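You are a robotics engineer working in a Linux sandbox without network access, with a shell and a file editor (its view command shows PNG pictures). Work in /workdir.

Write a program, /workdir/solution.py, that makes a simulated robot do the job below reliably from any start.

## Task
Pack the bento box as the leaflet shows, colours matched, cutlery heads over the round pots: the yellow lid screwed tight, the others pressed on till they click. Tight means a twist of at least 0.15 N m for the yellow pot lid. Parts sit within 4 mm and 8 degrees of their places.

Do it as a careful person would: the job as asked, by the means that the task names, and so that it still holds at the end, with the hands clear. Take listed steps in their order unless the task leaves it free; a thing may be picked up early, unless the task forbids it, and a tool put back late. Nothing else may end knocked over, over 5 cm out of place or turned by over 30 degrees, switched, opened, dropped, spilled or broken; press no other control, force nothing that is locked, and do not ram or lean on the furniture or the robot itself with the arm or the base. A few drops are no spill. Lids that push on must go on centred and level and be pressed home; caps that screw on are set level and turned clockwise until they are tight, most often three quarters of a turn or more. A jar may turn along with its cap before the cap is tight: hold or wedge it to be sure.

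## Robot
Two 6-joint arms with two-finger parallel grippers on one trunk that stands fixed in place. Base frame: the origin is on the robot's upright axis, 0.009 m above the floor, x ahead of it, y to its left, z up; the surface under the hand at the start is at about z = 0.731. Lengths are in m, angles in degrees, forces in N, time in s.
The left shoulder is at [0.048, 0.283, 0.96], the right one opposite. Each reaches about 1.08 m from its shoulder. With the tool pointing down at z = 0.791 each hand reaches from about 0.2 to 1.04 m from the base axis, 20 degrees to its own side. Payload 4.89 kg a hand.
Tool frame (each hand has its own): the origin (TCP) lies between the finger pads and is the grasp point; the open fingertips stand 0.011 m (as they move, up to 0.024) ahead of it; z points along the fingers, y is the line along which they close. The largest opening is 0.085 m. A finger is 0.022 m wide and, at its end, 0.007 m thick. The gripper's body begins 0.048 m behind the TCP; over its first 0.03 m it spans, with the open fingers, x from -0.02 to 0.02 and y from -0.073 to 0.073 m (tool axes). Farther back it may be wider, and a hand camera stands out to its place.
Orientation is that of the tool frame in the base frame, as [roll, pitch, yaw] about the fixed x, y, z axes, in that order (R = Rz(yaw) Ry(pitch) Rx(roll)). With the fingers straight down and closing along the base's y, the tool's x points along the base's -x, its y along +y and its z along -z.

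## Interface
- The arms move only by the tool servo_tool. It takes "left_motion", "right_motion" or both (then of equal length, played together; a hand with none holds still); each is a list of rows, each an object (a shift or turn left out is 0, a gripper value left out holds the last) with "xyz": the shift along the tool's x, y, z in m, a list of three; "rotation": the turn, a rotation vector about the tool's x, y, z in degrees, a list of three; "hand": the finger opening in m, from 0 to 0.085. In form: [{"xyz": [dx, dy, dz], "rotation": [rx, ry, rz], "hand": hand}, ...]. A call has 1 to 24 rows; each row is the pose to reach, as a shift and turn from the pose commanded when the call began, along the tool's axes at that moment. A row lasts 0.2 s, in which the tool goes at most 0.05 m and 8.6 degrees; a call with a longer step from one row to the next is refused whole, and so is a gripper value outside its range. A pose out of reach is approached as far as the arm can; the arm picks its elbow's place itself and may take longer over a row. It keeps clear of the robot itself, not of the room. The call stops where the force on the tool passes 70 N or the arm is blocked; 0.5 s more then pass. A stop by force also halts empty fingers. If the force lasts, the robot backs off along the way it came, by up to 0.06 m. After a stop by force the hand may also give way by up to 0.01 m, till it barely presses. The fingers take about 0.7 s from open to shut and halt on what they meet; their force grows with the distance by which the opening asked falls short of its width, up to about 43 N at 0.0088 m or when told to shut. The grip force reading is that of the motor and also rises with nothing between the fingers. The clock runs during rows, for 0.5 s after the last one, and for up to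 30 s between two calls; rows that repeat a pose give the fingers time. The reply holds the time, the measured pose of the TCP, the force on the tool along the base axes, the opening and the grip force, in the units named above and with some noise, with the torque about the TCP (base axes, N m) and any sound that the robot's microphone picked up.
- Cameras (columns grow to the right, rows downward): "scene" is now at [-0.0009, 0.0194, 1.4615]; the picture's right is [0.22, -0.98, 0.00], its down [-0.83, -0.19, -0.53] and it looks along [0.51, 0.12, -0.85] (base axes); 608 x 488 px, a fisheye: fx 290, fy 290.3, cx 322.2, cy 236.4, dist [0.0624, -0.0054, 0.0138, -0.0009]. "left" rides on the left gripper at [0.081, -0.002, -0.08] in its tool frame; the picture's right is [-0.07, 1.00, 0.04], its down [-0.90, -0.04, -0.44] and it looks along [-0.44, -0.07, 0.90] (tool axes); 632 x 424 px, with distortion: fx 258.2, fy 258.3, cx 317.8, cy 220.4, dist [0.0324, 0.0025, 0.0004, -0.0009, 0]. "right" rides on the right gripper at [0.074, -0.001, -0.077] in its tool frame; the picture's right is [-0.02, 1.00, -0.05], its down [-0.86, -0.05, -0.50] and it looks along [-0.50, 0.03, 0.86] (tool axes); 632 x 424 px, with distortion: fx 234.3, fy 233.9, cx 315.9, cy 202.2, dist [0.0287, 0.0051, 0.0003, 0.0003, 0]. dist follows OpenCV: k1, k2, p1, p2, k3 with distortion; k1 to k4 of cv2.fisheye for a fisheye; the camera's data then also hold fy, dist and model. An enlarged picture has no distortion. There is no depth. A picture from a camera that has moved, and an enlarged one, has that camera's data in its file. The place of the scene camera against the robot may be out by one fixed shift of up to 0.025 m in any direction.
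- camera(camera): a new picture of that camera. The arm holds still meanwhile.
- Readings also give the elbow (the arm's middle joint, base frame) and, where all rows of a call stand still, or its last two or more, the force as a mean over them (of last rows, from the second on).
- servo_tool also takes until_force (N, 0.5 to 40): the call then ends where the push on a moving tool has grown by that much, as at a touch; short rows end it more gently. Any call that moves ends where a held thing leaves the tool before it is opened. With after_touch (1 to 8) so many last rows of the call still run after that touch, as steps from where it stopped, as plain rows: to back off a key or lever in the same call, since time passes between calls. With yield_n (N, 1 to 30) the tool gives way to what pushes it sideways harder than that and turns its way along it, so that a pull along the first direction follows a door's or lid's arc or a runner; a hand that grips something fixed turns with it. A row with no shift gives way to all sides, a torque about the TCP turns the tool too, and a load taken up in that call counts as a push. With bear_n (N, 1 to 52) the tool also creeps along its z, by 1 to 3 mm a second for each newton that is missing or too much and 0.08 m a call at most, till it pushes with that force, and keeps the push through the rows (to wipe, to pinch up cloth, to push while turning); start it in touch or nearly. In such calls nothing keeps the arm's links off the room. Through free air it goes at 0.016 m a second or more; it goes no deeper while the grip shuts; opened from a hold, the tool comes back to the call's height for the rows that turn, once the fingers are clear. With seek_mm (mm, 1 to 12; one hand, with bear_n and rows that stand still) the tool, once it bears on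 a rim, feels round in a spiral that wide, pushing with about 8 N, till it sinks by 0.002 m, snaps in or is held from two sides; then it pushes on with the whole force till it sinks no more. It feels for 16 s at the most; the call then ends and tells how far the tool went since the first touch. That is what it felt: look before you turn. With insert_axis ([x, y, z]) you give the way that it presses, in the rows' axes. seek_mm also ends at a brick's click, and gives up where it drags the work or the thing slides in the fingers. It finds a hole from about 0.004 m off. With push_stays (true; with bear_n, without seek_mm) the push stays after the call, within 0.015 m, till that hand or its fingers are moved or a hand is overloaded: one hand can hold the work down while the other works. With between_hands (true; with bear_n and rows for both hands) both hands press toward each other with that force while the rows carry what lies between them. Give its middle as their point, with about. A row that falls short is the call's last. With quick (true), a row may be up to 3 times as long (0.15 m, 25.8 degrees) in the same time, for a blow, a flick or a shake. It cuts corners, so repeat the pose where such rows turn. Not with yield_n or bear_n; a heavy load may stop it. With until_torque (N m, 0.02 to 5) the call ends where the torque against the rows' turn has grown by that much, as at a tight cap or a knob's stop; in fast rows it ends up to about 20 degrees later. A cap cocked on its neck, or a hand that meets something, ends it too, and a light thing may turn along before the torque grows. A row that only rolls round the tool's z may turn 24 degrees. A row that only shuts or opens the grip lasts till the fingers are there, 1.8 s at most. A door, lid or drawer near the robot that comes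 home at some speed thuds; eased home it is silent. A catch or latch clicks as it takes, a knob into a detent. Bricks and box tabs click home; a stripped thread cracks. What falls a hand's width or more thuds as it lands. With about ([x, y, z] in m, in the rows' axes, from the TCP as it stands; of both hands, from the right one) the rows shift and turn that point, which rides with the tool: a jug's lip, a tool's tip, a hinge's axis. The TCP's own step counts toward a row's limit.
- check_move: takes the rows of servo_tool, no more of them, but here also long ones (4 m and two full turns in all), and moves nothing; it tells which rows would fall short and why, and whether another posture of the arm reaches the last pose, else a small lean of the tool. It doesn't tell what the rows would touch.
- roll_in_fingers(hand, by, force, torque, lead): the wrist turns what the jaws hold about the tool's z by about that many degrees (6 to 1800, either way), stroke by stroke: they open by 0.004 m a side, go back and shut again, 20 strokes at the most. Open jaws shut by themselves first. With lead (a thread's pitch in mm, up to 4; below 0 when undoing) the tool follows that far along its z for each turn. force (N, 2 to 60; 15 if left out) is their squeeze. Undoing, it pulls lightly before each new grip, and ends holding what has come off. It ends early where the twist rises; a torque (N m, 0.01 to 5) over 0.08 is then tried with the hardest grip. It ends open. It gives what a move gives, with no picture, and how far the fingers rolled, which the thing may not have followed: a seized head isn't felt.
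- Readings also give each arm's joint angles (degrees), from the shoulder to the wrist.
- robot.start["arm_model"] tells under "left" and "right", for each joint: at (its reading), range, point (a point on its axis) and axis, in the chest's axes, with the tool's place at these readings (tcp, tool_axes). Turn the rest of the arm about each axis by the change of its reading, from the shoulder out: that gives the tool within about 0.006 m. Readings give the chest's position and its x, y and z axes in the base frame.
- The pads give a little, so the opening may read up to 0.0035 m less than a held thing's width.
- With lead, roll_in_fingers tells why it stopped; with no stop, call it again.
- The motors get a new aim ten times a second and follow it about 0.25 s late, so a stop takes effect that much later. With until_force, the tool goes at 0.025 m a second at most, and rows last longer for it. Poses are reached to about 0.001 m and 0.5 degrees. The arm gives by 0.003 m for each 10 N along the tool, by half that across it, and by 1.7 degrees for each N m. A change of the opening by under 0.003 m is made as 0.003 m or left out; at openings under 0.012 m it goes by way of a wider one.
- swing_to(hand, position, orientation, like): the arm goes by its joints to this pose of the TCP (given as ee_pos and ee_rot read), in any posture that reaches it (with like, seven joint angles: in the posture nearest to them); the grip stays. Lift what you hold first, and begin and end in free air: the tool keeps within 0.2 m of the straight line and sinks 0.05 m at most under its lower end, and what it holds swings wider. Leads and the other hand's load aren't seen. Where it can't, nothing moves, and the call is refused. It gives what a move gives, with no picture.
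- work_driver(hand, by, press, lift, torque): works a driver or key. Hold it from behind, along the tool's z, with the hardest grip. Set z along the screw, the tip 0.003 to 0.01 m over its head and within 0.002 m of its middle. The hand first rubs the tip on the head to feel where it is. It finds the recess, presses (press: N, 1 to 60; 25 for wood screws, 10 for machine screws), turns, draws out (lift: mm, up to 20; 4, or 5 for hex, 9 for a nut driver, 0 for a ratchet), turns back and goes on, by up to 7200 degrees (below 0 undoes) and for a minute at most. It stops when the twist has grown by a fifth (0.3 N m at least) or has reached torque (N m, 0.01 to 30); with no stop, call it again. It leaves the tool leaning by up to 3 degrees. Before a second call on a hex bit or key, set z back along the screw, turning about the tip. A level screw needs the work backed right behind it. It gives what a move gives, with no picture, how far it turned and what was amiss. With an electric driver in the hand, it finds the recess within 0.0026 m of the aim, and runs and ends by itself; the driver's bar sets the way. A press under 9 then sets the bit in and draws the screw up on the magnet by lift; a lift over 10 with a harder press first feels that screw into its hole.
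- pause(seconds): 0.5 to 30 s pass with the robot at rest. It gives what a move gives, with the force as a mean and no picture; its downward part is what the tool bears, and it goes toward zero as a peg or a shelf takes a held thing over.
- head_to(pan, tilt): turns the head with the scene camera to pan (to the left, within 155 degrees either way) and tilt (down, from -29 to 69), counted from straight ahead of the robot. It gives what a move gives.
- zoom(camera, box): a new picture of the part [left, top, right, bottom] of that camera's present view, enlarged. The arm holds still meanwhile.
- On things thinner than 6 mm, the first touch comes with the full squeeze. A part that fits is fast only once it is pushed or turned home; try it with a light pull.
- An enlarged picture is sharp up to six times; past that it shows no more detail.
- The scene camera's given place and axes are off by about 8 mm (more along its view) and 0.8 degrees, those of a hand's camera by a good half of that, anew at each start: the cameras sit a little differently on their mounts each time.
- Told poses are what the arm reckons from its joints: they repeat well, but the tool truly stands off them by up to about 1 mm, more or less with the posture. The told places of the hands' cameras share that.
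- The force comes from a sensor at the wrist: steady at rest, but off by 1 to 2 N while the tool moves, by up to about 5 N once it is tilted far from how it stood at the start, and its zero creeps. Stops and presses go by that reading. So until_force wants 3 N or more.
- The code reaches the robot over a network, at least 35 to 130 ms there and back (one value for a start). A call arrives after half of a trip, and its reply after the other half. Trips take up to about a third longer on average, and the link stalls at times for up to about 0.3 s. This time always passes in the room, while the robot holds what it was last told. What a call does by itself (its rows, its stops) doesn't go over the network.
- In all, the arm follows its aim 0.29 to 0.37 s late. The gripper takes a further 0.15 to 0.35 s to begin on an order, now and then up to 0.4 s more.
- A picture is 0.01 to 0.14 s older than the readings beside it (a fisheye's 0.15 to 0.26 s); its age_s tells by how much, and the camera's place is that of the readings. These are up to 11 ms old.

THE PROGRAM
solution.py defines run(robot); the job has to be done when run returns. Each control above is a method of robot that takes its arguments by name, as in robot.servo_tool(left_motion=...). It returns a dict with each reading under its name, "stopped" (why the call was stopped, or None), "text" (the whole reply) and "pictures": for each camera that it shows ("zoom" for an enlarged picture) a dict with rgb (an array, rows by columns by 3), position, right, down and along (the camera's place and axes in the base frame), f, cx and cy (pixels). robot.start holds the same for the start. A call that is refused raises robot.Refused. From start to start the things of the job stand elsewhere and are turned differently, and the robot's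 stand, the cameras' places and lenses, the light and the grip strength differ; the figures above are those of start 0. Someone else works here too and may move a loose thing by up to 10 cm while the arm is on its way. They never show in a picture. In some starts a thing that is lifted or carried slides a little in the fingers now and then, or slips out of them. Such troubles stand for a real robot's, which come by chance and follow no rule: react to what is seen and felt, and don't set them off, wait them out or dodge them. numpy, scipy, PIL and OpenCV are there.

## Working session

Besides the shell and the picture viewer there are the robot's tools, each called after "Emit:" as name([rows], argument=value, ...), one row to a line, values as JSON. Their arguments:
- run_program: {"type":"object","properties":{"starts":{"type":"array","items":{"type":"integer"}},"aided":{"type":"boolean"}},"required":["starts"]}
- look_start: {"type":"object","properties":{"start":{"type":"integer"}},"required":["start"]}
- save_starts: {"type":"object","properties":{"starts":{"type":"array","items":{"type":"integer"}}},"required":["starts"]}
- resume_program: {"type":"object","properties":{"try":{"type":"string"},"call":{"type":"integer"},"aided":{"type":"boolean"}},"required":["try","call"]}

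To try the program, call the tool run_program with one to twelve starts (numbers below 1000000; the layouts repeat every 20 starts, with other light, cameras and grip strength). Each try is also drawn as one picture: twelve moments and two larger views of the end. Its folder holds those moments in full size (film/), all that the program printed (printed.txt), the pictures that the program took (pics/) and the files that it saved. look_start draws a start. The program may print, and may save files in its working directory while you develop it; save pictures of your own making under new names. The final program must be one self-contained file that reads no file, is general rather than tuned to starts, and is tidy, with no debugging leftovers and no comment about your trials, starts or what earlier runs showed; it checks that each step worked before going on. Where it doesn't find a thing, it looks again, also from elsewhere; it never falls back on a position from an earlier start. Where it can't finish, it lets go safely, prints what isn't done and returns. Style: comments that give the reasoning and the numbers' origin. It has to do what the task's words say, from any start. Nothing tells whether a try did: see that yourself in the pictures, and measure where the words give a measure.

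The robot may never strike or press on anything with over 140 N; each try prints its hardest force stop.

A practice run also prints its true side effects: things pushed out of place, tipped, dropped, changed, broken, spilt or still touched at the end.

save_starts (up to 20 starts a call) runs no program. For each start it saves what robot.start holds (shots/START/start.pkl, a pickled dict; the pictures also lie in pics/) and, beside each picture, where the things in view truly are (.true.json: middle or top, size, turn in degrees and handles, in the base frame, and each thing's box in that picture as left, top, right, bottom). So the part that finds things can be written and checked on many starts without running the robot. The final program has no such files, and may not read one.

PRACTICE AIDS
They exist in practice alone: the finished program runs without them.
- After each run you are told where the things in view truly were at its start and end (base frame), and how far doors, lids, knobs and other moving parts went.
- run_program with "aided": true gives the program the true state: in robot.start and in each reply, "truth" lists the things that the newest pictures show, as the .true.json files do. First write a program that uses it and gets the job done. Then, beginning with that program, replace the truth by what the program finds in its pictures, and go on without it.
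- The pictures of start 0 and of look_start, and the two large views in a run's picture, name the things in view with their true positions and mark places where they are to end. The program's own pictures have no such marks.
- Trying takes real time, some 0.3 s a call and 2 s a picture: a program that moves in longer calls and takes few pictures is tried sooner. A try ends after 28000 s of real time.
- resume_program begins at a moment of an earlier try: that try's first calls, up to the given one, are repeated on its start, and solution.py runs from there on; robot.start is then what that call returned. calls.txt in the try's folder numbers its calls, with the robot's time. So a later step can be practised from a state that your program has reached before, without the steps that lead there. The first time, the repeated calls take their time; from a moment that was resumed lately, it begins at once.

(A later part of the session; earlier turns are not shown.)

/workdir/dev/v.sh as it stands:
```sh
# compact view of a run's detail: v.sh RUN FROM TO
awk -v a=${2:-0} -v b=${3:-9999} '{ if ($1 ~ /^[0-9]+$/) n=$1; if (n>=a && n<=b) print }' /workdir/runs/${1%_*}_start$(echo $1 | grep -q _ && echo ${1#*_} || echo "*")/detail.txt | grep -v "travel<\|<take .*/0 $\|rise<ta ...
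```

```bash
cd /workdir && cat src/d_scene.py
```

```text
# ------------------------------------------------------------------------------ the work place

NOMINAL_TABLE = 0.735       # about where the task puts the table; measured before any grasp
WORK_AREA = ((0.23, 0.95), (-0.72, 0.66))       # x and y: the table within the hands' reach
FOUND = 0.5                 # a search's quality from which a part counts as found
LIKELY = 0.4                # ... from which it is worth a close look
SURE = 0.85                 # ... and which only the part itself reaches
LEAN = twist((0, 0, 0), (0, np.radians(30), 0))     # of the leaflet, about its foot line
DOTS = Shape(BOX_HALF, 14.5, BOX_HEIGHT, 360,
             [marking('dot', oval(11, 11, seat), FLOOR + 0.3) for seat in SEATS.values()],
             [patch('teal', (-78, -40, 40, 78), (-43, 0, 43), FLOOR)]
             + [patch(colour, *np.add.outer(SEATS[colour], (-3, 3)), FLOOR)
                for colour in ('green', 'red')])


def around(pose, distance):
    return [(middle - distance, middle + distance) for middle in pose[:2, 3]]


def across_leaflet(foot, picture, points):
    """How far aside of the leaflet's middle the lines of sight to these points cross its plane."""
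    eye, points = (apply(inverse(foot @ LEAN), v).T for v in (picture.pose[:3, 3], points))
    return eye[1] + (points[1] - eye[1]) * eye[0] / (eye[0] - points[0])


class Workplace:
    """What is known of the table: its height, the scale, the box and the loose parts."""

    def __init__(self, robot):
        self.robot = robot
        self.hands = [Hand(robot, 'left'), Hand(robot, 'right')]
        self.head = Camera(robot, 'scene')
        self.table, self.scale, self.box = NOMINAL_TABLE, 1.0, None
        self.loose = []         # (name, pose) of the parts that lie on the table
        self.disproved = []     # ... and of those that a close look did not bear out
        self.leaflet, self.leaflet_half = pose_of((2, 0, 0)), 0.0     # out of the way until seen

    @property
    def mm(self):
        """One nominal millimetre in metres."""
        return self.scale * MM

    @property
    def clear_height(self):
        """TCP height at which the shut fingertips pass 20 mm over the box, the tallest part."""
        return self.table + BOX_HEIGHT * self.mm + 0.045

    def hull(self, shape, pose, margin=0.0):
        """Points round a thing's foot and top, margin mm further out."""
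        grown = shape.hull + margin * np.sign(shape.hull) * (1, 1, 0)
        return apply(sized(pose, self.scale), grown)

    def set_wrist(self, hand, flipped):
        if hand.flipped != flipped:
            hand.flip(self.clear_height + 0.07)     # the swing may sink by 50 mm

    def park(self, hand):
        """Out of the other arm's way and of the head camera's view."""
        self.set_wrist(hand, False)
        if np.linalg.norm(hand.position - hand.parking[:3, 3]) > 0.02:
            hand.travel(hand.parking, self.clear_height + 0.03)

    def hand_for(self, pose):
        return max(self.hands, key=lambda hand: hand.sign * pose[1, 3])

    def other(self, hand):
        return self.hands[hand.side == 'left']

    def make_ready(self, hand, flipped=False):
        self.park(self.other(hand))
        self.set_wrist(hand, flipped)

    def head_picture(self, points):
        return self.head.enlarge(told_pose(self.head.lens), points)

    def head_pictures(self):
        """The work area in overlapping enlargements of about a pixel to the millimetre."""
        for hand in self.hands:
            self.park(hand)
        xs, (y_low, y_high) = WORK_AREA
        return [self.head_picture(list(product(xs, (middle - 0.3, middle + 0.3), [self.table])))
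                for middle in np.linspace(y_low + 0.3, y_high - 0.3, 3)]

    def teal_spots(self, pictures):
        """Middles of the large teal areas (the box and its lid), those without a handle first."""
        (x_low, x_high), (y_low, y_high) = WORK_AREA
        grid = np.mgrid[x_low:x_high:0.005, y_low:y_high:0.005]
        places = np.dstack([*grid, np.full(grid[0].shape, self.table + 0.035)])
        teal, white = (sum(p.coloured(p.project(places), colour) for p in pictures) > 0
                       for colour in ('teal', 'white'))
        share = cv2.GaussianBlur(teal - 3.0 * white, (0, 0), 8)
        spots = []
        while len(spots) < 3 and share.max() > 0.3:
            spots.append(places.reshape(-1, 3)[share.argmax()])
            share[np.linalg.norm(places - spots[-1], axis=2) < 0.16] = 0
        return spots

    def spot_dots(self, hand, middle, yaw, height, aside):
        """Look into the empty box from a given side.  Returns the picture and the box's pose and
        scale that explain its dots, or None."""
        over = pose_of((*middle[:2], self.table + height), yaw)
        hand.travel(over @ pose_of((0.01, aside, 0)) @ DOWNWARD, self.clear_height, opening=0.085)
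        corners = [(x, y, 0.06 - height) for x in (-0.12, 0.13) for y in (-0.13, 0.13)]
        picture = hand.look(apply(over, corners), margin=7 * MM)
        found = [(quality, pose, scale) for scale in (0.94, 1.0, 1.06)
                 for quality, pose in search(DOTS, scale, picture, around(over, 0.12), self.table,
                                             step=6.0, rise=15.0, count=1)]
        quality, pose, scale = max(found, key=lambda entry: entry[0], default=(0, None, None))
        return (picture, pose, scale) if quality > FOUND else None

    def calibrate(self, hand, middle):
        """Find how the hand's camera really sits, with the box's pose and the scale.

        Turning the wrist shows the camera's offset from the tool's axis, shifting it gives the
        scale, and a touch on the box's floor gives the offset along the axis.
        """
        self.make_ready(hand)
        views = []
        for yaw, height, aside in ((0, 0.24, 0), (0, 0.2, 0.08), (0, 0.2, -0.08),
                                   (-100, 0.19, 0), (0, 0.14, 0), (100, 0.19, 0)):
            if yaw > 0:     # the last view then shows that the box has stood still meanwhile
                floor = self.touch_floor(hand, views[-1][1])
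            view = self.spot_dots(hand, middle, yaw, height, aside)
            if view is None and not views:
                raise Setback('the box is not where it seemed to be')
            if view:
                views.append(view)
                middle = view[1][:3, 3]
        pictures = [view[0] for view in views]
        guess = pose_of((*middle[:2], self.table), yaw_of(views[-1][1]))
        dots = np.array([(*seat, FLOOR) for seat in SEATS.values()])
        seen = np.array([p.project(apply(sized(pose, scale), dots)) for p, pose, scale in views])
        # The camera's error (5 mm and half a degree), the box's pose, the scale.
        spread = np.array([0.005] * 3 + [0.01] * 3 + [0.03, 0.03, 0.02, 0.1, 0.1])

        def to_camera(x, picture):
            return (inverse(picture.told @ twist(x[:3], x[3:6]))
                    @ sized(guess @ twist(x[6:9], (0, 0, x[9])), 1 + x[10]))

        def misses(x):
            pixels = [p.pixels(apply(to_camera(x, p), dots)) for p in pictures]
            return np.r_[(pixels - seen).ravel(), x / spread]

        rough = least_squares(misses, np.zeros(11), x_scale=spread)
        fine, support = fit_edges(EMPTY_BOX, pictures, lambda x, p: to_camera(rough.x + x, p),
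                                  spread, 3.0)
        if len(views) < 5 or abs(rough.fun).max() > 5 or support < 0.6:
            raise Setback('the views of the box do not agree')
        x = rough.x + fine
        box, scale = guess @ twist(x[6:9], (0, 0, x[9])), 1 + x[10]
        rise = floor - FLOOR * scale * MM - box[2, 3]
        along_tool = inverse(hand.mount) @ pose_of((0, 0, -rise)) @ hand.mount
        hand.camera.error = along_tool @ twist(x[:3], x[3:6])
        self.box, self.scale = raised(box, rise), scale
        self.table = self.box[2, 3]
        return scale

    def touch_floor(self, hand, box):
        """The height of the box's floor, felt where the seats leave the most of it free.  Of two
        touches the lower counts, in case one should meet a seat's ring."""
        heights = []
        for aside in (0.008, 0.02):
            above = tool_pose((*apply(box, (aside, 0, 0))[:2], self.clear_height + 0.02),
                              wrap(yaw_of(box) + 90, 180))
            hand.move(above, opening=0.02)
            met = hand.feel(raised(above, -0.08), step=5 * MM)
            if met or hand.feel(raised(above, -0.14), 3.0, 1.5 * MM):
                heights.append(hand.position[2] - tip_reach(0.02))
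            hand.move(above)
        if not heights or abs(min(heights) - box[2, 3]) > 0.035:
            raise Setback("the box's floor was not felt")
        return min(heights)

    def box_guesses(self):
        """Where the box may be: where it was, where the head sees teal, or anywhere ahead."""
        if self.box is not None:
            yield self.box[:3, 3]
        for count in (1, 2, 3):
            yield from self.teal_spots(self.head_pictures())[:count]
        yield from (np.array((x, y, 0)) for x in (0.5, 0.66) for y in (0, 0.2, -0.2))

    def set_up(self):
        """Calibrate the cameras, and see where everything lies."""
        scales = []
        for hand in self.hands:
            for middle in self.box_guesses():
                try:
                    scales.append(self.calibrate(hand, middle))
                    break
                except Setback as setback:
                    print(f'{setback}; looking again')
            else:
                raise Setback('the empty box was not found')
        self.scale = np.mean(scales)
        pictures = self.head_pictures()
        self.calibrate_head()
        self.spot_leaflet()
        self.survey(pictures, sum(STEPS, []))

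    def calibrate_head(self):
        """The head camera's shift follows from where it sees the box."""
        told = told_pose(self.head.lens)
        picture = self.head_picture(self.hull(BOX, self.box, 60))
        for quality, seen in search(BOX, self.scale, picture, around(self.box, 0.07), self.table,
                                    step=8.0, rise=15.0)[:1]:
            if quality > FOUND:
                self.head.error = inverse(told) @ pose_of(self.box[:3, 3] - seen[:3, 3]) @ told

    def spot_leaflet(self):
        """The hands have to keep off the leaflet, the largest white area behind the box.
        Notes the middle of its foot line and its half width."""
        picture = self.head_picture(list(product((0.6, 1.15), (-0.55, 0.55), [self.table])))
        grid = np.mgrid[0.6:1.15:0.003, -0.55:0.55:0.003]
        places = np.dstack([*grid, np.full(grid[0].shape, self.table)])
        paleness = sample(picture.smooth, picture.project(places)).min(2)
        white = paleness > 0.7 * np.percentile(paleness, 92)
        areas = label(uniform_filter(1.0 * white, 5) > 0.5)[0]      # across its ruled lines
        white = areas == 1 + np.bincount(areas.ravel(), minlength=2)[1:].argmax()
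        front = places[white & (white.cumsum(0) == 1)]
        if not 0.35 < 0.003 * len(front) < 0.8:
            return      # unseen, it is still felt: the hands go down on guard
        # Parts may hide stretches of the foot: the line with the most points on it is taken.
        foot = max((pose_of(point, yaw) for point in front[::5] for yaw in range(-25, 26)),
                   key=lambda line: (abs(apply(inverse(line), front)[:, 0]) < 0.003).sum())
        low, high = np.percentile(across_leaflet(foot, picture, places[white]), (10, 90))
        self.leaflet = foot @ pose_of((0, (low + high) / 2, 0))
        self.leaflet_half = (high - low) / 2 / 0.8

    def leaflet_gap(self, points):
        """How far the points keep off the leaflet's stand, less what the head may be out by."""
        x, y, _ = apply(inverse(self.leaflet @ LEAN), points).T
        return np.maximum(-x, abs(y) - self.leaflet_half).min() - 0.005

    def spot_box(self, pictures):
        """Find the box anew after it has been moved.  Where only a corner of it shows, a box
        across it would fit as well, so a turn counts against a match."""
        found = [(quality - abs(wrap(yaw_of(pose) - yaw_of(self.box), 180)) / 200, pose)
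                 for picture in pictures for quality, pose in search(
                     BOX, self.scale, picture, around(self.box, 0.15), self.table, step=6.0)
                 if quality > FOUND]
        if found:
            self.note_box(max(found, key=lambda entry: entry[0])[1])

    def note_box(self, pose):
        """Its outline is the same both ways round; the way that the dots showed is kept."""
        self.box = pose_of((*pose[:2, 3], self.table),
                           yaw_of(self.box) + wrap(yaw_of(pose) - yaw_of(self.box), 180))

    def stand_height(self, name):
        """The dividers stand 5.5 mm up, in the slots of their rack."""
        return self.table + (5.5 * self.mm if name == 'divider' else 0)

    def find(self, name, picture, region, z, **options):
        """Where a part is seen within a hand's reach, as (quality, pose)."""
        def on_leaflet(pose):       # whose edge may pass for a divider
            aside = across_leaflet(self.leaflet, picture, pose[:3, 3] + 0.044 * UP)
            behind = (inverse(self.leaflet) @ pose)[0, 3] > 0
            return behind and abs(aside) < self.leaflet_half + 0.015

        return [(quality, at_height(pose, z))
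                for quality, pose in search(SHAPES[name], self.scale, picture, region, z, **options)
                if pose[0, 3] > WORK_AREA[0][0] and self.hand_for(pose).distance(pose) < REACH
                and not (upright(name) == 'divider' and on_leaflet(pose))]

    def on_other_part(self, name, pose):
        """Whether a third of the part's outline would lie on a part that has been noted."""
        hull = self.hull(SHAPES[name], pose)
        return any((abs(apply(inverse(sized(place, self.scale)), hull)[:, :2])
                    < SHAPES[other].half + 4).all(1).mean() > 1 / 3 or apart(pose, place) < 0.022
                   for other, place in self.loose)

    def distrust(self, name, pose):
        """Each sighting that was not borne out weakens the later ones, most at the same place.
        A part on its side is a plain oblong, which floor tiles and the like may resemble."""
        return 0.2 * name.startswith(('fallen', 'flat')) + sum(
            0.3 if apart(pose, place) < 0.022 else 0.07
            for other, place in self.disproved if other == upright(name))

    def survey(self, pictures, names):
        """Note where the named parts are seen.  Each place goes to the shape that fits it best,
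        to a divider last, as the white edges of other parts may pass for one."""
        for picture in pictures:        # so that a part counts even if the box hides half of it
            picture.hide(self.hull(BOX, self.box, 2)[len(BOX.footprint):])
        found = [(quality - self.distrust(name, pose), name, pose)
                 for name, picture in product(set(names), pictures)
                 for quality, pose in self.find(name, picture, WORK_AREA, self.stand_height(name),
                                                rise=8.0, count=6)]
        self.loose = []
        for quality, name, pose in sorted(found, key=lambda e: (e[1] == 'divider') / 5 - e[0]):
            noted = [upright(other) for other, _ in self.loose]
            missing = noted.count(upright(name)) < names.count(upright(name))
            if missing and quality > LIKELY and not self.on_other_part(name, pose):
                self.loose.append((name, pose))
```

View /workdir/runs/077_start235/dbg/578.jpg

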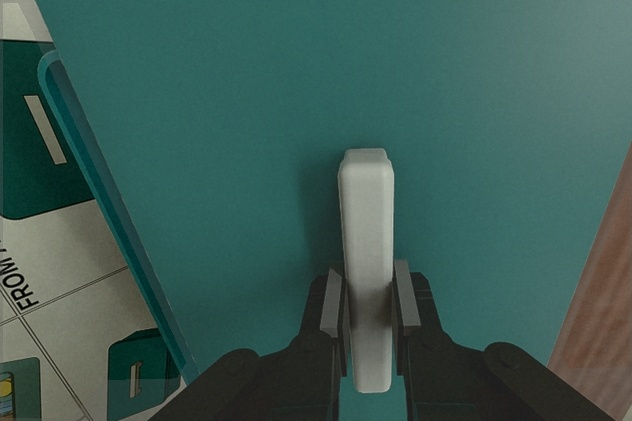

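```bash
cd /workdir && W=170 sh dev/v.sh 077_235 556 600
```

```text
556 l move<rise<lift_off 3 p [666.2 54.1 840.6] [-180.0 -0.1 -97.1] F [-0.6 -0.3 -1.0] T [0.01 -0.09 -0.04] w 0.0/26 
 559 fit find_box box 0.67 d [-0.1 -0.0 0.2] [0.0 0.0 0.0] at [680.7 52.6 733.9] 82.8
 560 search other [0.50 0.50 0.50 0.31 0.28 0.18] [680.7 52.6 733.9] 82.7
 563 fit find_box box 0.66 d [-0.0 -0.1 0.3] [0.0 0.0 -0.4] at [680.8 52.6 734.0] 82.8
564 l move<inspect 3 p [668.2 68.8 882.2] [179.9 0.0 -97.5] F [-0.6 -0.8 -1.3] T [0.08 -0.10 -0.04] w 85.1/0 
 565 fit inspect fork 0.90 d [-0.3 0.2 0.0] [0.0 0.0 0.1] at [666.1 53.3 792.2] 82.8
 563 fit remeasure cutlery rest 0.97 d [0.4 0.0 0.0] [0.0 0.0 -0.1] at [680.8 52.4 783.8] 82.6
==== state 565 left [['box lid']] cpu 69
 567 search box lid [0.99 0.99 0.99 0.99] [681.3 331.8 733.9] 80.1
 569 search box lid [0.99 0.99 0.99 0.99] [681.1 331.8 734.0] 80.2
== approach box lid [681.1 331.8 733.7] 80.2 merit 8.2 room 121.0
 572 fit take box lid 0.98 d [0.8 -0.0 0.0] [0.0 0.0 -0.0] at [681.3 332.5 733.7] 80.1
 569 fit take box lid 0.99 d [-0.8 0.0 0.5] [0.0 0.0 0.0] at [681.1 331.7 734.2] 80.1
574 l fingers<grips<take 2 p [681.7 332.1 778.5] [179.9 -0.1 -99.7] F [-0.8 -0.4 -0.8] T [0.04 -0.20 -0.05] w 16.6/32 
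575 l move<rise<lift 5 p [681.5 332.1 798.3] [179.9 -0.1 -99.6] F [-0.7 -0.6 -2.7] T [0.07 -0.10 -0.04] w 16.6/32 
576 l move<lift<bring_in 8 p [681.1 332.4 873.7] [179.9 -0.1 -99.6] F [-0.8 -0.6 -2.9] T [0.05 -0.12 -0.05] w 16.6/31 
 578 fit find_box box 0.19 d [0.6 -0.4 0.0] [0.0 0.0 1.8] at [681.2 53.2 733.7] 84.5
 582 fit find_box box 0.42 d [-0.0 -1.2 0.0] [0.0 0.0 -0.3] at [681.0 53.5 733.7] 82.7
585 l fingers<grips<set_aside<bring_in 2 p [631.7 27.6 874.4] [-180.0 -0.2 -97.2] F [-0.3 -0.5 -2.4] T [0.04 -0.05 -0.03] w 16.6/32 
587 l move<put_down<set_aside 2 p [681.7 332.5 873.9] [-180.0 -0.1 -99.7] F [-0.6 -0.4 -2.3] T [0.02 -0.09 -0.02] w 16.6/32 
588 l feel<lower 22 p [682.0 332.2 789.3] [-180.0 -0.1 -99.7] F [-0.7 -0.3 -1.9] T [0.02 -0.10 -0.02] w 16.6/33 
589 l feel<set_down<lower 11 p [681.8 332.3 778.5] [-180.0 -0.1 -99.7] F [-1.0 -0.8 -0.2] T [0.07 -0.02 -0.03] w 16.6/32 stopped in row 11 
== lower box lid True off [-0.2 -0.1 -0.0] [0.1 0.0 0.0]
590 l fingers<let_go<set_aside<bring_in 2 p [681.7 332.3 778.5] [-180.0 -0.1 -99.7] F [-0.2 -0.5 -0.5] T [0.04 -0.04 -0.02] w 20.0/0 
591 l move<withdraw<let_go 5 p [681.7 332.4 793.0] [-180.0 -0.1 -99.7] F [-0.5 -0.8 -1.3] T [0.08 -0.09 -0.03] w 20.0/0 
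592 l move<rise<withdraw 5 p [681.7 332.3 852.7] [-180.0 -0.1 -99.7] F [-0.7 -0.4 -1.2] T [0.02 -0.12 -0.04] w 20.0/0 
!!!! 592 the box is not where it was; trying again
593 l move<withdraw 5 p [681.5 332.3 867.4] [-180.0 -0.1 -99.7] F [-0.5 -0.4 -1.4] T [0.03 -0.09 -0.03] w 20.0/0 
594 l move<rise<withdraw 2 p [681.3 332.3 877.7] [-180.0 -0.1 -99.7] F [-1.0 -0.6 -1.4] T [0.06 -0.17 -0.03] w 20.0/0 
 596 search box lid [0.99 0.99 0.99 0.99] [682.0 332.2 733.9] 80.2
 598 search box lid [0.99 0.99 0.99 0.99] [682.0 332.4 733.9] 80.2
== approach box lid [682.0 332.4 733.7] 80.2 merit 8.2 room 120.4
 598 fit take box lid 0.99 d [-0.3 -0.1 0.3] [0.0 0.0 0.0] at [681.9 332.3 734.0] 80.2
```

```bash
cd /workdir && cat src/a_shapes.py
```

```text
"""Pack the bento box in the leaflet's order: ice pack, dividers, containers, their lids, cutlery
rest, cutlery, box lid.

All parts share one scale factor, so each is described once, in nominal millimetres.  The hand
cameras are calibrated on the box, which also gives that factor and the table's height.  A part
is found by its colours, and its outline is then fitted to the picture's edges.  The seats and
slots leave about 0.7 mm of play, so the held part and its place are both measured again, by the
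same camera, just before it goes in.

Every step is checked by depth, sound or picture.  One that fails raises a Setback: what is held
is set down, and the part is looked for and taken anew.

Poses are 4 x 4 matrices in the base frame; lengths are in metres and angles in degrees, unless
they are said to be otherwise.
"""
import re
from dataclasses import dataclass, replace
from itertools import product

import cv2
import numpy as np
from scipy.ndimage import gaussian_filter1d, label, minimum_filter, uniform_filter
from scipy.optimize import least_squares
from scipy.spatial.transform import Rotation

MM = 0.001
UP = np.array([0.0, 0.0, 1.0])


class Setback(Exception):
    """A step did not work out; it may be tried again."""


# ------------------------------------------------------------------------------------ poses

def pose_of(position=(0, 0, 0), yaw=0.0):
    """A level frame."""
    return twist(position, (0, 0, np.radians(yaw)))


def twist(shift, turn):
    """A shift and a turn, the latter as a rotation vector in radians."""
    pose = np.eye(4)
    pose[:3, :3] = cv2.Rodrigues(np.array(turn, float))[0]
    pose[:3, 3] = shift
    return pose


def raised(pose, height):
    return pose_of((0, 0, height)) @ pose


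def at_height(pose, z):
    return raised(pose, z - pose[2, 3])


def pivoted(point, turn):
    """A turn (a rotation vector in degrees) about a point."""
    return twist(point, np.radians(turn)) @ pose_of(np.negative(point))


def apply(pose, points):
    return np.asarray(points) @ pose[:3, :3].T + pose[:3, 3]


def unit(vectors):
    return vectors / (np.linalg.norm(vectors, axis=-1, keepdims=True) + 1e-12)


def wrap(angle, period=360.0):
    return (angle + period / 2) % period - period / 2


def yaw_of(pose):
    """Heading of a frame, taken from its y axis so that it also serves a downward tool."""
    return np.degrees(np.arctan2(-pose[0, 1], pose[1, 1]))


def tilt_of(pose):
    return np.degrees(np.arccos(np.clip(pose[2, 2], -1, 1)))


def turn_between(a, b):
    """Rotation vector from frame a to frame b, in a's axes and degrees."""
    return Rotation.from_matrix(a[:3, :3].T @ b[:3, :3]).as_rotvec(degrees=True)


def apart(a, b):
    """Level distance between two frames."""
    return np.linalg.norm(a[:2, 3] - b[:2, 3])


inverse = np.linalg.inv


# ---------------------------------------------------------------------------------- colours

def contrast(a, b):
    """Ratio of two channels; the offset keeps the grain of dark pixels down."""
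    return (a - b) / (a + b + 0.06)


def tealness(r, g, b):
    return (g - r - abs(g - b)) / (g + r + 0.06)


def capped(value, knee):
    """Flatten a cue above the knee, so that a sheen on the part does not pass for its outline."""
    return np.minimum(value, knee + 0.1 * (value - knee))


def whiteness(r, g, b):
    low, high = np.minimum(np.minimum(r, g), b), np.maximum(np.maximum(r, g), b)
    return low / (high + 0.06) + 0.3 * np.log(low + 0.06)


def own_tint(r, g, b):
    """The tint in which a part differs from what is round it, as brown may from wood in any way.
    The first axis runs along the outline, the second across it."""
    tint = np.array([4.5 * contrast(r, g), 1.5 * contrast(g, b)])
    step = np.median(tint[:, :, :1] - tint[:, :, -1:], axis=1, keepdims=True)
    return (tint * step).sum(0) / (np.linalg.norm(step, axis=0) + 0.045)


# An outline is where its cue falls, going outward.  Only the fall counts, so a camera's colour
# cast does not matter, and as the cues are ratios, shadows hardly do.  They are scaled so that a
# clear edge falls by about 0.25, and the cameras' grain by under 0.05.
CUES = {
    'teal': lambda r, g, b: capped(tealness(r, g, b), 0.15),
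    'dot': lambda r, g, b: -tealness(r, g, b),
    'blue': lambda r, g, b: capped(2 * contrast(b, g), 0.3),
    'green': lambda r, g, b: capped(contrast(g, np.maximum(r, b)), 0.25),
    'red': lambda r, g, b: capped(contrast(r, g), 0.45),
    'yellow': lambda r, g, b: contrast(np.minimum(r, g), b) + 0.2 * np.log(r + 0.06),
    'tint': own_tint,
    'white': whiteness,
    'light': lambda r, g, b: np.log(r + g + b + 0.2),
    'print': lambda r, g, b: -np.log(r + g + b + 0.2),
}

# Windows that tell parts of like shape apart: range of hue (degrees), range of saturation, lowest
# value.  They allow for exposures from half to one and a half times the usual, and for a colour
# cast that makes red or blue a quarter stronger or weaker.
COLOURS = {
    'teal': (138, 204, 0.22, 1, 0.05),
    'blue': (178, 234, 0.18, 1, 0.2),
    'green': (76, 146, 0.3, 1, 0.12),
    'red': (-16, 22, 0.45, 1, 0.18),
    'yellow': (32, 72, 0.45, 1, 0.3),
    'orange': (8, 54, 0.42, 1, 0.3),
    'brown': (10, 52, 0.38, 1, 0.1),
    'white': (0, 360, 0, 0.43, 0.28),
    'shaded white': (0, 360, 0, 0.43, 0),
    'any food': (0, 360, 0.33, 1, 0),
    'lettuce': (55, 125, 0.25, 1, 0.12),
    'mince': (-5, 52, 0.15, 1, 0.04),
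    'salsa': (-18, 42, 0.35, 1, 0.15),
    'dressing': (20, 68, 0.25, 1, 0.25),
}


def has_colour(hsv, name):
    h_low, h_high, s_low, s_high, v_low = COLOURS[name]
    h, s, v = hsv[..., 0], hsv[..., 1], hsv[..., 2]
    return ((h - h_low) % 360 <= h_high - h_low) & (s >= s_low) & (s <= s_high) & (v >= v_low)


# ----------------------------------------------------------------------------------- shapes
# Nominal millimetres, measured in calibrated pictures of the parts.  A part's origin is the
# middle of its underside, x runs along its length and z up.

def rounded(a, b, radius, centre=(0, 0), spacing=4.0):
    """Points and outward normals round a rectangle of half sizes a, b with rounded corners."""
    points, normals = [], []
    corners = np.array([(1, 1), (-1, 1), (-1, -1), (1, -1)]) * (a - radius, b - radius)
    for k, corner in enumerate(corners):
        for t in fractions(radius * np.pi / 2, min(spacing, 3.0)):
            normals.append((np.cos((k + t) * np.pi / 2), np.sin((k + t) * np.pi / 2)))
            points.append(corner + radius * np.array(normals[-1]))
        side = corners[(k + 1) % 4] - corner
        for t in fractions(np.linalg.norm(side), spacing):
            normals.append((np.cos((k + 1) * np.pi / 2), np.sin((k + 1) * np.pi / 2)))
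            points.append(corner + t * side + radius * np.array(normals[-1]))
    return np.array(points) + centre, np.array(normals)


def fractions(length, spacing):
    """Even sample places along a stretch; short ones get six so that a part's ends count."""
    count = max(6, round(length / spacing)) if length > 3.5 else int(length > 1.5)
    return (np.arange(count) + 0.5) / max(count, 1)


def oval(a, b, centre, span=180):
    angles = np.radians(np.linspace(-span, span, 33)[1:])
    circle = np.c_[np.cos(angles), np.sin(angles)]
    return circle * (a, b) + centre, unit(circle * (b, a))


def polyline(corners, centre=(0, 0)):
    """Points and outward normals along corners that run anticlockwise."""
    corners = np.array(corners, float) + centre
    pairs = [(p + t * (q - p), unit(q - p)[::-1] * (1, -1))
             for p, q in zip(corners, corners[1:]) for t in fractions(np.linalg.norm(q - p), 5.0)]
    return tuple(np.array(column) for column in zip(*pairs))


def hollow(outline):
    return outline[0], -outline[1]


def edge_rows(cue, points, face_a, face_b, out, fillet):
    """Edge samples: place, normals of the two faces that meet there, way out, fillet, cue."""
    count = len(points)
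    vectors = [np.broadcast_to(v, (count, 3)) for v in (points, face_a, face_b, out)]
    return np.c_[np.hstack(vectors), np.full(count, fillet), np.full(count, list(CUES).index(cue))]


def rim(cue, outline, z, facing=1, fillet=0.0):
    """The edge between an upright wall and a top (facing 1) or an underside (-1)."""
    points, normals = (np.c_[v, np.zeros(len(v))] for v in outline)
    out = normals + facing * UP
    return edge_rows(cue, points + z * UP - fillet * out, normals, facing * UP, out, fillet)


def slab(cue, outline, bottom, top, fillet=0.0):
    return np.vstack([rim(cue, outline, top, 1, fillet), rim(cue, outline, bottom, -1, fillet)])


def marking(cue, outline, z):
    """A flat outline: a knife edge, which is seen from anywhere above."""
    points, normals = (np.c_[v, np.zeros(len(v))] for v in outline)
    return edge_rows(cue, points + z * UP, 0.01 * normals + UP, 0.01 * normals - UP, normals, 0)


def uprights(cue, a, b, bottom, top, fillet):
    """The four upright edges of a block."""
    heights = np.outer(bottom + (top - bottom) * fractions(top - bottom, 4.0), UP)
    return np.vstack([edge_rows(cue, heights + (i * (a - fillet), j * (b - fillet), 0),
                                (i, 0, 0), (0, j, 0), (i, j, 0), fillet)
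                      for i in (-1, 1) for j in (-1, 1)])


def patch(colour, xs, ys, z, facing=UP):
    """Places that have to show a colour, and the way that they face."""
    return colour, np.array([(x, y, z) for x in xs for y in ys], float), facing


class Shape:
    """How a thing looks: its edges, and patches of its colours.

    half: half length and half width; corner: the radius of its corners; symmetry: the turn that
    changes nothing (0: any).
    """

    def __init__(self, half, corner, height, symmetry, edges, patches):
        self.half, self.height, self.symmetry = np.array(half, float), height, symmetry
        self.corner, self.patches, self.stance = corner, patches, np.eye(4)
        self.footprint = np.vstack([rounded(*half, corner)[0], np.array(
            [(1, 1), (-1, 1), (-1, -1), (1, -1)]) * (self.half - 0.3 * corner)])
        self.hull = np.vstack([np.c_[self.footprint, np.full(len(self.footprint), z)]
                               for z in (0, height)])
        self.rows = rows = np.vstack(edges)
        self.points, self.face_a, self.face_b, self.out = np.split(rows[:, :12], 4, axis=1)
        self.fillet, self.cue = rows[:, 12], rows[:, 13].astype(int)
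        self.along = unit(np.cross(self.face_a, self.face_b))
        self.side = np.c_[self.out[:, :2], -self.out[:, :2]].argmax(1)

    def without_foot(self):
        """The shape as it shows in the box, where seats and guides hide its lower edge."""
        return Shape(self.half, self.corner, self.height, self.symmetry,
                     [self.rows[self.out[:, 2] >= 0]], self.patches)

    def restood(self, stance, half, height, symmetry, edges, patches):
        """The thing on another face.  stance: the pose of its upright frame, in which the edges
        are given, in the new one."""
        rows = np.vstack(edges)
        rows[:, :12] = (rows[:, :12].reshape(-1, 3) @ stance[:3, :3].T).reshape(-1, 12)
        rows[:, :3] += stance[:3, 3]
        shape = Shape(half, self.corner if stance[2, 2] < -0.5 else 2, height, symmetry, [rows],
                      patches)
        shape.stance = stance
        return shape

    def fallen(self, foot, slope, symmetry, edges, ends, top):
        """The shape after a fall about its length, toward the new +x.  foot, slope: the height and
        rise of its axis then; edges, ends: further edges and patches; top: the new top's patch."""
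        stance = twist((-self.height / 2, 0, foot), (0, np.pi / 2 - slope, 0)) @ pose_of(yaw=90)
        outer = (self.out * self.points)[:, :2].sum(1) > 0
        ends = [(colour, apply(stance, points), stance[:3, :3] @ facing)
                for colour, points, facing in ends]
        return self.restood(stance, (self.height / 2, self.half[0]),
                            2 * (foot + slope * self.height), symmetry, [self.rows[outer], *edges],
                            [top] + ends)

    def overturned(self):
        return self.restood(pivoted(self.height / 2 * UP, (180, 0, 0)), self.half, self.height,
                            self.symmetry, [self.rows], self.patches)

    def outline(self, eye, every=slice(None)):
        """Edge places, their outward directions, and which of them are contours from the eye."""
        view = unit(np.asarray(eye)[..., None, :] - self.points[every])
        a, b = (view * self.face_a[every]).sum(-1), (view * self.face_b[every]).sum(-1)
        across = np.cross(self.along[every], view)
        end_on = (across ** 2).sum(-1) < 0.2 ** 2
        across = unit(across * (across * self.out[every]).sum(-1, keepdims=True))
        return self.points[every] + self.fillet[every, None] * across, across, (a * b < 0) & ~end_on


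BOX_HALF, BOX_HEIGHT, FLOOR = (113.5, 86.5), 70.5, 4.0
# The coloured dots on the box's floor: tubs at -x, round pots at +x.
SEATS = {'green': (-59, 43), 'brown': (-59, -43), 'red': (59, 43), 'yellow': (59, -43)}
# The leaflet's colours, for each container's dot and lid.
COLOUR_OF = {'lettuce tub': 'green', 'mince tub': 'brown',
             'salsa pot': 'red', 'dressing pot': 'yellow'}
LIDS = [f'{colour} lid' for colour in COLOUR_OF.values()]
STEPS = [['ice pack'], ['divider', 'divider'], list(COLOUR_OF), LIDS, ['cutlery rest'],
         ['spoon', 'fork'], ['box lid']]
LANES = {'fork': 14, 'spoon': -14}      # as printed on the rest, with the heads toward +x
REST_TOP = 8.0
TINES = [(25, -6), (38, -11), (48, -11), (75, -10.3), (75, -8.3), (48, -7.2), (48, -5.0),
         (75, -4.1), (75, -2.1), (48, -1.1)]
FORK_HEAD = TINES + [(x, -y) for x, y in TINES[::-1]]


def box_shape(with_dots):
    edges = [slab('teal', rounded(*BOX_HALF, 14.5), 0, BOX_HEIGHT)]
    if with_dots:
        edges += [marking('dot', oval(11, 11, seat), FLOOR + 0.3) for seat in SEATS.values()]
    return Shape(BOX_HALF, 14.5, BOX_HEIGHT, 360 if with_dots else 180, edges,
                 [patch('teal', (-105, 105), (-78, -40, 40, 78), BOX_HEIGHT - 3)])


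def container_shape(food, a, b, corner):
    """A white cup with walls 2 mm thick that narrows by 1.5 mm a side toward its foot."""
    edges = [rim('white', rounded(a, b, corner), 38),
             rim('white', hollow(rounded(a - 2, b - 2, corner - 2)), 38),
             rim('white', rounded(a - 1.5, b - 1.5, corner - 1.5), 0, -1)]
    return Shape((a, b), corner, 38, 0 if a == b else 180, edges,
                 [patch(food, np.linspace(-a / 2, a / 2, 5), (-b / 3, 0, b / 3), 34)])


def fallen_container(shape):
    """Its sides now make the outline; the food or the white bottom tells which end is in view."""
    a, b = shape.half
    sides = [uprights('white', a - less, b - less, z - 5, z + 5, shape.corner - less)
             for z, less in ((8, 1.2), (19, 0.75), (30, 0.3))]
    ends = [patch('any food', (-a / 3, 0, a / 3), (b / 2,), 38),
            patch('shaded white', (-a / 3, 0, a / 3), (b / 2,), 0, -UP)]
    return shape.fallen(b - 1.5, 1.5 / 38, 360, sides, ends,
                        patch('white', (-11, 0, 11), (-a / 3, 0, a / 3), 2 * b - 3))


def lid_shape(colour, cue, a, b, corner):
    return Shape((a, b), corner, 11, 0 if a == b else 180,
                 [rim(cue, rounded(a, b, corner), 11, 1, 0.5),
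                  rim(cue, rounded(a, b, corner), 0, -1)],
                 [patch(colour, np.linspace(-a, a, 5) * 0.6, (-0.6 * b, 0, 0.6 * b), 11)])


def shaded_edge(shape, outline, z):
    return Shape(shape.half, shape.corner, z, shape.symmetry, [marking('light', outline, z)], [])


def skirt_shape(lid):
    return shaded_edge(lid, hollow(rounded(*lid.half - 3.4, lid.corner - 3.4)), 11)


def cutlery_shape(head, head_z):
    return Shape((75, 12.5), 2, 9, 360,
                 [slab('tint', polyline([(23, 6), (-74.7, 6), (-74.7, -6), (23, -6)]), 0, 9, 2),
                  marking('tint', head, head_z)],
                 [patch('orange', range(-65, 20, 12), (0,), 7),
                  patch('orange', (40, 45), (-6, 0, 6), head_z)])


def ice_pack_shape(edges):
    return Shape((81.5, 7.1), 2.5, 44, 180, edges, [patch('blue', range(-70, 71, 20), (0,), 42)])


def rib_tops():
    """The ice pack has a pair of ribs on each side: the dividers' inner slots."""
    return [marking('light', (np.array([(x + 1.2 * out, side * y) for y in range(8, 12)]),
                              np.tile((out, 0), (4, 1))), 42.4)
            for x, out, side in product((-4.4, 4.4), (-1, 1), (-1, 1))]


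def divider_shape():
    sides = [polyline([(47, 2), (-47, 2)]), polyline([(-47, -2), (47, -2)])]
    ends = np.array([(i * 50.5, y) for i in (-1, 1) for y in np.linspace(-0.8, 0.8, 8)])
    return Shape((50.5, 2), 0.5, 44, 180,
                 [rim('white', side, 44, 1, 0.5) for side in sides]
                 + [slab('white', (ends, np.sign(ends) * (1, 0)), 0, 44, 4),
                    uprights('white', 50.5, 2, 4, 40, 0.5)],
                 [patch('white', range(-40, 41, 20), (0,), z) for z in (42, 34)])


def flat_divider_shape():
    shape = Shape((50.5, 22), 4, 4, 180, [slab('white', rounded(50.5, 22, 4), 0, 4, 0.5)],
                  [patch('white', range(-40, 41, 20), (y,), 4) for y in (-15, 0, 15)])
    shape.stance = twist((0, 22, 2), (np.pi / 2, 0, 0))
    return shape


EMPTY_BOX, BOX, RIBS = box_shape(True), box_shape(False), ice_pack_shape(rib_tops())
SHAPES = {
    'ice pack': ice_pack_shape([slab('blue', rounded(81.5, 7.1, 2.5), 0, 44, 2.5),
                                uprights('blue', 81.5, 7.1, 3, 41, 2.5)]),
    'divider': divider_shape(),
    'lettuce tub': container_shape('lettuce', 37.6, 23.9, 12),
    'mince tub': container_shape('mince', 37.6, 23.9, 12),
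    'salsa pot': container_shape('salsa', 22.7, 22.7, 22.7),
    'dressing pot': container_shape('dressing', 18.8, 18.8, 18.8),
    'green lid': lid_shape('green', 'green', 41.5, 27.5, 15.6),
    'brown lid': lid_shape('brown', 'tint', 41.5, 27.5, 15.6),
    'red lid': lid_shape('red', 'red', 26.5, 26.5, 26.5),
    'yellow lid': lid_shape('yellow', 'yellow', 22.5, 22.5, 22.5),
    'cutlery rest': Shape((108, 27), 1.5, 14, 360,
                          [slab('white', rounded(108, 27, 1.5), 0, REST_TOP, 2.3),
                           marking('print', oval(24, 12.5, (51, LANES['spoon'])), REST_TOP),
                           marking('print', polyline(FORK_HEAD, (0, LANES['fork'])), REST_TOP)]
                          + [marking('print', polyline(side, (0, y)), REST_TOP)
                             for y in LANES.values()
                             for side in ([(0, 6), (-55, 6)], [(-55, -6), (0, -6)])],
                          [patch('white', (-98, -88, 88, 98), (-17, 0, 17), REST_TOP)]),
    'spoon': cutlery_shape(oval(24, 12.5, (51, 0), 145), 6.7),
    'fork': cutlery_shape(polyline(FORK_HEAD), 2.5),
    'box lid': Shape((117.5, 90.5), 18.3, 11, 180,
                     [slab('teal', rounded(117.4, 90.4, 18.4), 0, 10),
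                      rim('white', rounded(50, 8, 2), 34.3, 1, 2.5)],
                     [patch('teal', (-95, -70, 70, 95), (-70, 0, 70), 10),
                      patch('white', range(-40, 41, 20), (0,), 34)]),
}
# A part that slips or is pushed may land on another face.  The ice pack then lies on its ribs.
SHAPES.update({f'fallen {name}': fallen_container(SHAPES[name]) for name in COLOUR_OF})
SHAPES['fallen ice pack'] = SHAPES['ice pack'].fallen(
    12, 0, 180, [], [], patch('blue', (-15, 15), range(-70, 71, 20), 19))
SHAPES['flat divider'] = flat_divider_shape()
SHAPES.update({f'overturned {name}': SHAPES[name].overturned() for name in (*LIDS, *LANES)})
# These outlines are much the same either way up.  What tells is an edge that shows one way only:
# the inside of a lid's skirt, the spoon's hollow, the step from the fork's handle down to its head.
TELLTALES = {f'overturned {name}': skirt_shape(SHAPES[name]) for name in LIDS}
TELLTALES['spoon'] = shaded_edge(SHAPES['spoon'], hollow(oval(21, 10.5, (51, 0))), 6.7)
TELLTALES['fork'] = shaded_edge(SHAPES['fork'], polyline([(25, -4), (25, 0), (25, 4)]), 8)


def upright(name):
    """The name of the part itself, whichever way it lies."""
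    return re.sub('^(fallen|flat|overturned) ', '', name)
```

```bash
cd /workdir && cat src/c_hands.py src/f_run.py; cat dev/off.py; cat dev/build.sh dev/final.sh
```

```text
# --------------------------------------------------------------------------- cameras and hands

DOWNWARD = np.diag([-1.0, 1.0, -1.0, 1.0])     # the tool at yaw 0: its camera on the robot's side
WRIST_RANGE = 168.0     # the last joint turns 175 degrees either way
REACH = 0.9             # from the shoulder's axis, with the tool pointing down
FLIPPED_REACH = 0.46    # ... and with the wrist flipped, where a joint meets its end sooner
CREEP = 2 * MM          # per row: at 10 mm/s a touch stops the arm before the force builds up
LANDING = np.array([0.8 * MM] * 3 + [0.45] * 3)    # it moves in steps of 1 mm and 0.5 degrees
TOUCH = 4.0             # N; the reading is off by up to 2 N while the tool moves


def tool_pose(position, yaw):
    return pose_of(position, yaw) @ DOWNWARD


def backed(tool, distance):
    return tool @ pose_of((0, 0, -distance))


class Camera:
    def __init__(self, robot, name):
        self.robot, self.name = robot, name
        self.lens = robot.start['pictures'][name]
        self.error = np.eye(4)

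    def enlarge(self, told, points):
        """A picture of the part of the view that holds the points; with None, of all of it."""
        lens = self.lens
        size = np.array(lens['rgb'].shape[1::-1])
        low, high = np.zeros(2), size
        if points is not None:
            rays = apply(inverse(told @ self.error), points)
            rays = np.clip(rays / np.maximum(rays[:, 2:], 0.01), (-2, -2, 1), (2, 2, 1))
            matrix = np.array([[lens['f'], 0, lens['cx']],
                               [0, lens.get('fy', lens['f']), lens['cy']], [0, 0, 1]], float)
            model = cv2.fisheye if lens.get('model') == 'fisheye' else cv2
            pixels = model.projectPoints(rays[None], np.zeros(3), np.zeros(3), matrix,
                                         np.array(lens.get('dist', [0] * 4), float))[0]
            low = np.clip(pixels.reshape(-1, 2).min(0), 0, size - 60)
            high = np.clip(pixels.reshape(-1, 2).max(0), low + 60, size)
        reply = self.robot.zoom(camera=self.name, box=[int(v) for v in (*low, *high)])
        return Picture(reply['pictures']['zoom'], self)


class Hand:
    """One arm.  pose is the measured pose of its tool, aim the commanded one."""

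    def __init__(self, robot, side):
        self.robot, self.side, self.sign = robot, side, 1 if side == 'left' else -1
        self.camera = Camera(robot, side)
        self.shoulder = np.array(robot.start['arm_model'][side]['point'][0][:2])
        self.parking = tool_pose((0.45, 0.42 * self.sign, 1.13), 0)
        self.clicks, self.holding, self.aim = 0, None, np.eye(4)
        self.read(robot.start)
        self.aim = self.pose
        self.mount = inverse(self.pose) @ told_pose(self.camera.lens)

    def read(self, reply):
        self.pose = pose_of(reply[f'{self.side}_ee_pos'])
        self.pose[:3, :3] = Rotation.from_euler('xyz', reply[f'{self.side}_ee_rot'],
                                                degrees=True).as_matrix()
        self.force = np.array(reply[f'{self.side}_wrist_force'])
        self.opening = reply[f'{self.side}_gripper_width']
        self.joints = np.array(reply[f'{self.side}_joint angles'])
        self.stopped = reply['stopped']
        self.clicks += bool(re.search('heard:.*(click|snap)', reply['text']))
        # The arm lands anywhere within LANDING of its aim.  Chasing that would double the error,
        # so only a larger miss is taken in full as a change of the aim.
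        miss = np.r_[apply(inverse(self.aim), self.position), turn_between(self.aim, self.pose)]
        miss *= np.where(abs(miss) > LANDING, 1, 0.2)
        self.aim = self.aim @ twist(miss[:3], np.radians(miss[3:]))

    @property
    def position(self):
        return self.pose[:3, 3]

    @property
    def flipped(self):
        """Whether the hand hangs 0.1 m behind its wrist, and not ahead of it."""
        return self.joints[5] < 0

    def heading(self, position):
        """The yaw at which the wrist joint is in its middle; the hand hangs 0.134 m inward of
        the arm's plane."""
        x, y = position[:2] - self.shoulder
        inward = self.sign * np.arcsin(min(1, 0.134 / np.hypot(x, y)))
        return np.degrees(np.arctan2(y, x) + inward) + 180 * self.flipped

    def wrist(self, pose):
        return wrap(yaw_of(pose) - self.heading(pose[:3, 3]))

    def distance(self, pose):
        """Of the wrist, 0.25 m behind the TCP, from the shoulder's axis."""
        return np.linalg.norm(backed(pose, 0.25)[:2, 3] - self.shoulder)

    def is_near(self, pose):
        """At the table's level the arm gets within 0.28 m of its shoulder's axis only flipped."""
        return self.distance(pose) < 0.29

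    def flip(self, height):
        """Swing the wrist over, which also turns the hand by half a turn."""
        position = np.r_[self.shoulder + (0.3, 0), height]
        yaw = self.heading(position)
        self.travel(tool_pose(position, yaw), height)
        like = self.joints - np.sign(self.joints[5]) * np.array((0, 0, 0, 0, 180, 180, 0))
        self.aim = tool_pose(position, yaw + 180)
        self.order(self.robot.swing_to, hand=self.side, position=position.tolist(),
                   orientation=[180, 0, float(wrap(yaw))], like=like.tolist())

    def order(self, control, **arguments):
        try:
            self.read(control(**arguments))
        except self.robot.Refused as refusal:
            self.aim = self.pose
            raise Setback(f'a move of the {self.side} hand was refused: {refusal}') from refusal

    def send(self, rows, **options):
        self.order(self.robot.servo_tool, **{f'{self.side}_motion': rows}, **options)
        if self.holding and 'left the tool' in (self.stopped or ''):
            raise Setback(f'the {self.holding} slipped in the fingers')

    def play(self, poses, opening=None, **options):
        """Up to 24 poses as the rows of one call."""
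        rows = [{'xyz': apply(inverse(self.aim), pose[:3, 3]).tolist(),
                 'rotation': turn_between(self.aim, pose).tolist()} for pose in poses]
        if opening is not None:
            rows[0]['hand'] = float(np.clip(opening, 0, 0.085))
        self.aim = poses[-1]
        self.send(rows, **options)

    def follow(self, poses, opening=None, **options):
        """Returns whether the arm got through the poses without a stop."""
        for stretch in (poses[k:k + 24] for k in range(0, len(poses), 24)):
            self.play(stretch, opening, **options)
            if self.stopped:
                return False
            if np.linalg.norm(self.position - stretch[-1][:3, 3]) > 0.01:
                if self.position[0] < 0.32:     # up against the robot's body, only ahead is free
                    self.play(self.line(self.aim, pose_of((0.04, 0, 0)) @ self.aim, 5 * MM),
                              until_force=TOUCH)
                raise Setback(f'the {self.side} hand does not reach that far')
        return True

    def line(self, start, end, step):
        """Poses from start to end, turning the way that the wrist joint allows."""
        yaws = [self.heading(pose[:3, 3]) + self.wrist(pose) for pose in (start, end)]
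        leans = [turn_between(tool_pose((0, 0, 0), yaw), pose)
                 for yaw, pose in zip(yaws, (start, end))]
        turn = abs(yaws[1] - yaws[0]) + np.linalg.norm(leans[1] - leans[0])
        shift = end[:3, 3] - start[:3, 3]
        # 7 degrees a row keep the 24 rows of a call under half a turn.
        count = int(np.ceil(max(1, np.linalg.norm(shift) / step, turn / 7)))
        return [tool_pose(start[:3, 3] + t * shift, yaws[0] + t * (yaws[1] - yaws[0]))
                @ twist((0, 0, 0), np.radians(leans[0] + t * (leans[1] - leans[0])))
                for t in np.arange(1, count + 1) / count]

    def move(self, *waypoints, step=0.035, opening=None):
        """Through free air; the last pose is repeated so that the arm is at rest afterwards."""
        poses = [pose for start, end in zip((self.aim, *waypoints), waypoints)
                 for pose in self.line(start, end, step)]
        while not self.follow(poses + poses[-1:], opening):
            # A thing that both fingertips merely leant on also counts as held, and as lost.
            if 'left the tool' not in self.stopped:
                raise Setback(f'the {self.side} hand was stopped on its way')
            poses = poses[np.argmin([np.linalg.norm(pose - self.aim) for pose in poses]):]

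    def feel(self, goal, force=TOUCH, step=CREEP):
        """Creep toward the goal.  Returns whether something was met."""
        return not self.follow(self.line(self.aim, goal, step), until_force=force)

    def rise(self, by, step=0.015):
        self.move(raised(self.aim, by), step=step)

    def travel(self, goal, height, opening=None):
        """Up to the height, across, and down to the goal."""
        over = [raised(pose, max(0, height - pose[2, 3])) for pose in (self.aim, goal)]
        self.move(*over, goal, opening=opening)

    def fingers(self, opening):
        """The second row covers the gripper's delay."""
        self.send([{'hand': float(np.clip(opening, 0, 0.085))}] * 2)

    def bear(self, force, rows=8, **options):
        """Press along the fingers, standing still."""
        self.send([{'xyz': [0, 0, 0]}] * rows, bear_n=force, **options)

    def screw(self, angle, force, torque):
        """Turn clockwise while bearing down.  Returns whether the twist grew by the torque."""
        self.bear(force, 4)
        self.send([{'rotation': [0, 0, turn]} for turn in range(6, angle + 1, 6)],
                  bear_n=force, until_torque=torque)
        return 'torque' in (self.stopped or '')

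    def relax(self):
        """Take the load off the arm, which gives by 0.3 mm a newton along the tool and by half
        that across it."""
        load = self.pose[:3, :3].T @ self.force
        if np.linalg.norm(load) > 3:
            self.send([{'xyz': (load * (0.15, 0.15, 0.3) * MM * t).tolist()} for t in (0.5, 1, 1)])

    def lift_off(self):
        """After a hard press, a third of the load is left at first, as the fingers give too."""
        self.relax()
        self.relax()
        self.rise(0.015)

    def look(self, points=None, margin=0.3 * MM, cover=None):
        """A picture with the fingers masked, and cover, the hull of what they hold.  margin allows
        for the camera's unknown place."""
        picture = self.camera.enlarge(self.pose @ self.mount, points)
        for block in gripper_blocks(self.opening)[:-1]:
            x, y, z = np.add(block, (-margin, margin))
            picture.hide(apply(self.pose, [(i, j, k) for i in x for j in y for k in z]))
        if cover is not None:
            picture.hide(apply(self.pose, cover))
        return picture


def run(robot):
    packer = Packer(robot)
    try:
        packer.set_up()
        packer.pack()
        print('The bento box is packed and shut.')
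    except (Setback, robot.Refused) as reason:
        print(f"Giving up: {reason}.  Not done: {', '.join(sum(packer.to_do, []))}.")
    for hand in packer.hands:
        try:
            packer.park(hand)
        except (Setback, robot.Refused) as reason:
            print(f'The {hand.side} hand is not parked: {reason}.')
import pickle,sys,time,glob,numpy as np,cv2
src=''.join(open(f).read() for f in sorted(glob.glob('/workdir/src/[a-z]_*.py')))
exec(src,globals())
sys.path.insert(0,'/workdir/dev')
from show import montage,save
class Cam:
    def __init__(s,name,err): s.name=name; s.error=err
def load(path):
    D=pickle.load(open(path,'rb'))
    cams={n:Cam(n,e) for n,e in D['err'].items()}
    pics=[]
    for d in D['log']:
        p=Picture(d,cams[d['camera']]); p.data=d; pics.append(p)
        if 'clear' in d: p.clear=d['clear']
    return D,cams,pics
def draw(p,items,scale,im=None):
    if im is None:
        im=(p.rgb*255).astype(np.uint8).copy()
        im[p.clear==0]=im[p.clear==0]*0.6+40
    for shape,pose in items:
        T=inverse(p.pose)@sized(pose,scale)
        pts,ac,c=shape.outline(inverse(T)[:3,3])
        for u,v in p.pixels(apply(T,pts[c])):
            if abs(u)<5000 and abs(v)<5000: cv2.circle(im,(int(u*16),int(v*16)),14,(255,0,255),-1,cv2.LINE_AA,4)
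    return im
def loadp(path):
    D=pickle.load(open(path,'rb')); p=Picture(D['data'],Cam(D['camera'],D['err']))
    p.clear=np.unpackbits(D['clear'])[:p.clear.size].reshape(p.clear.shape); p.D=D
    return p
def f1(v,n=1): return '['+' '.join('%.*f'%(n,x) for x in np.ravel(v))+']'
cd /workdir && cat src/[a-e]_*.py dev/tail.py > solution.py && python3 -m py_compile solution.py
cd /workdir && cat src/[a-f]_*.py > solution.py && python3 -m py_compile solution.py
```

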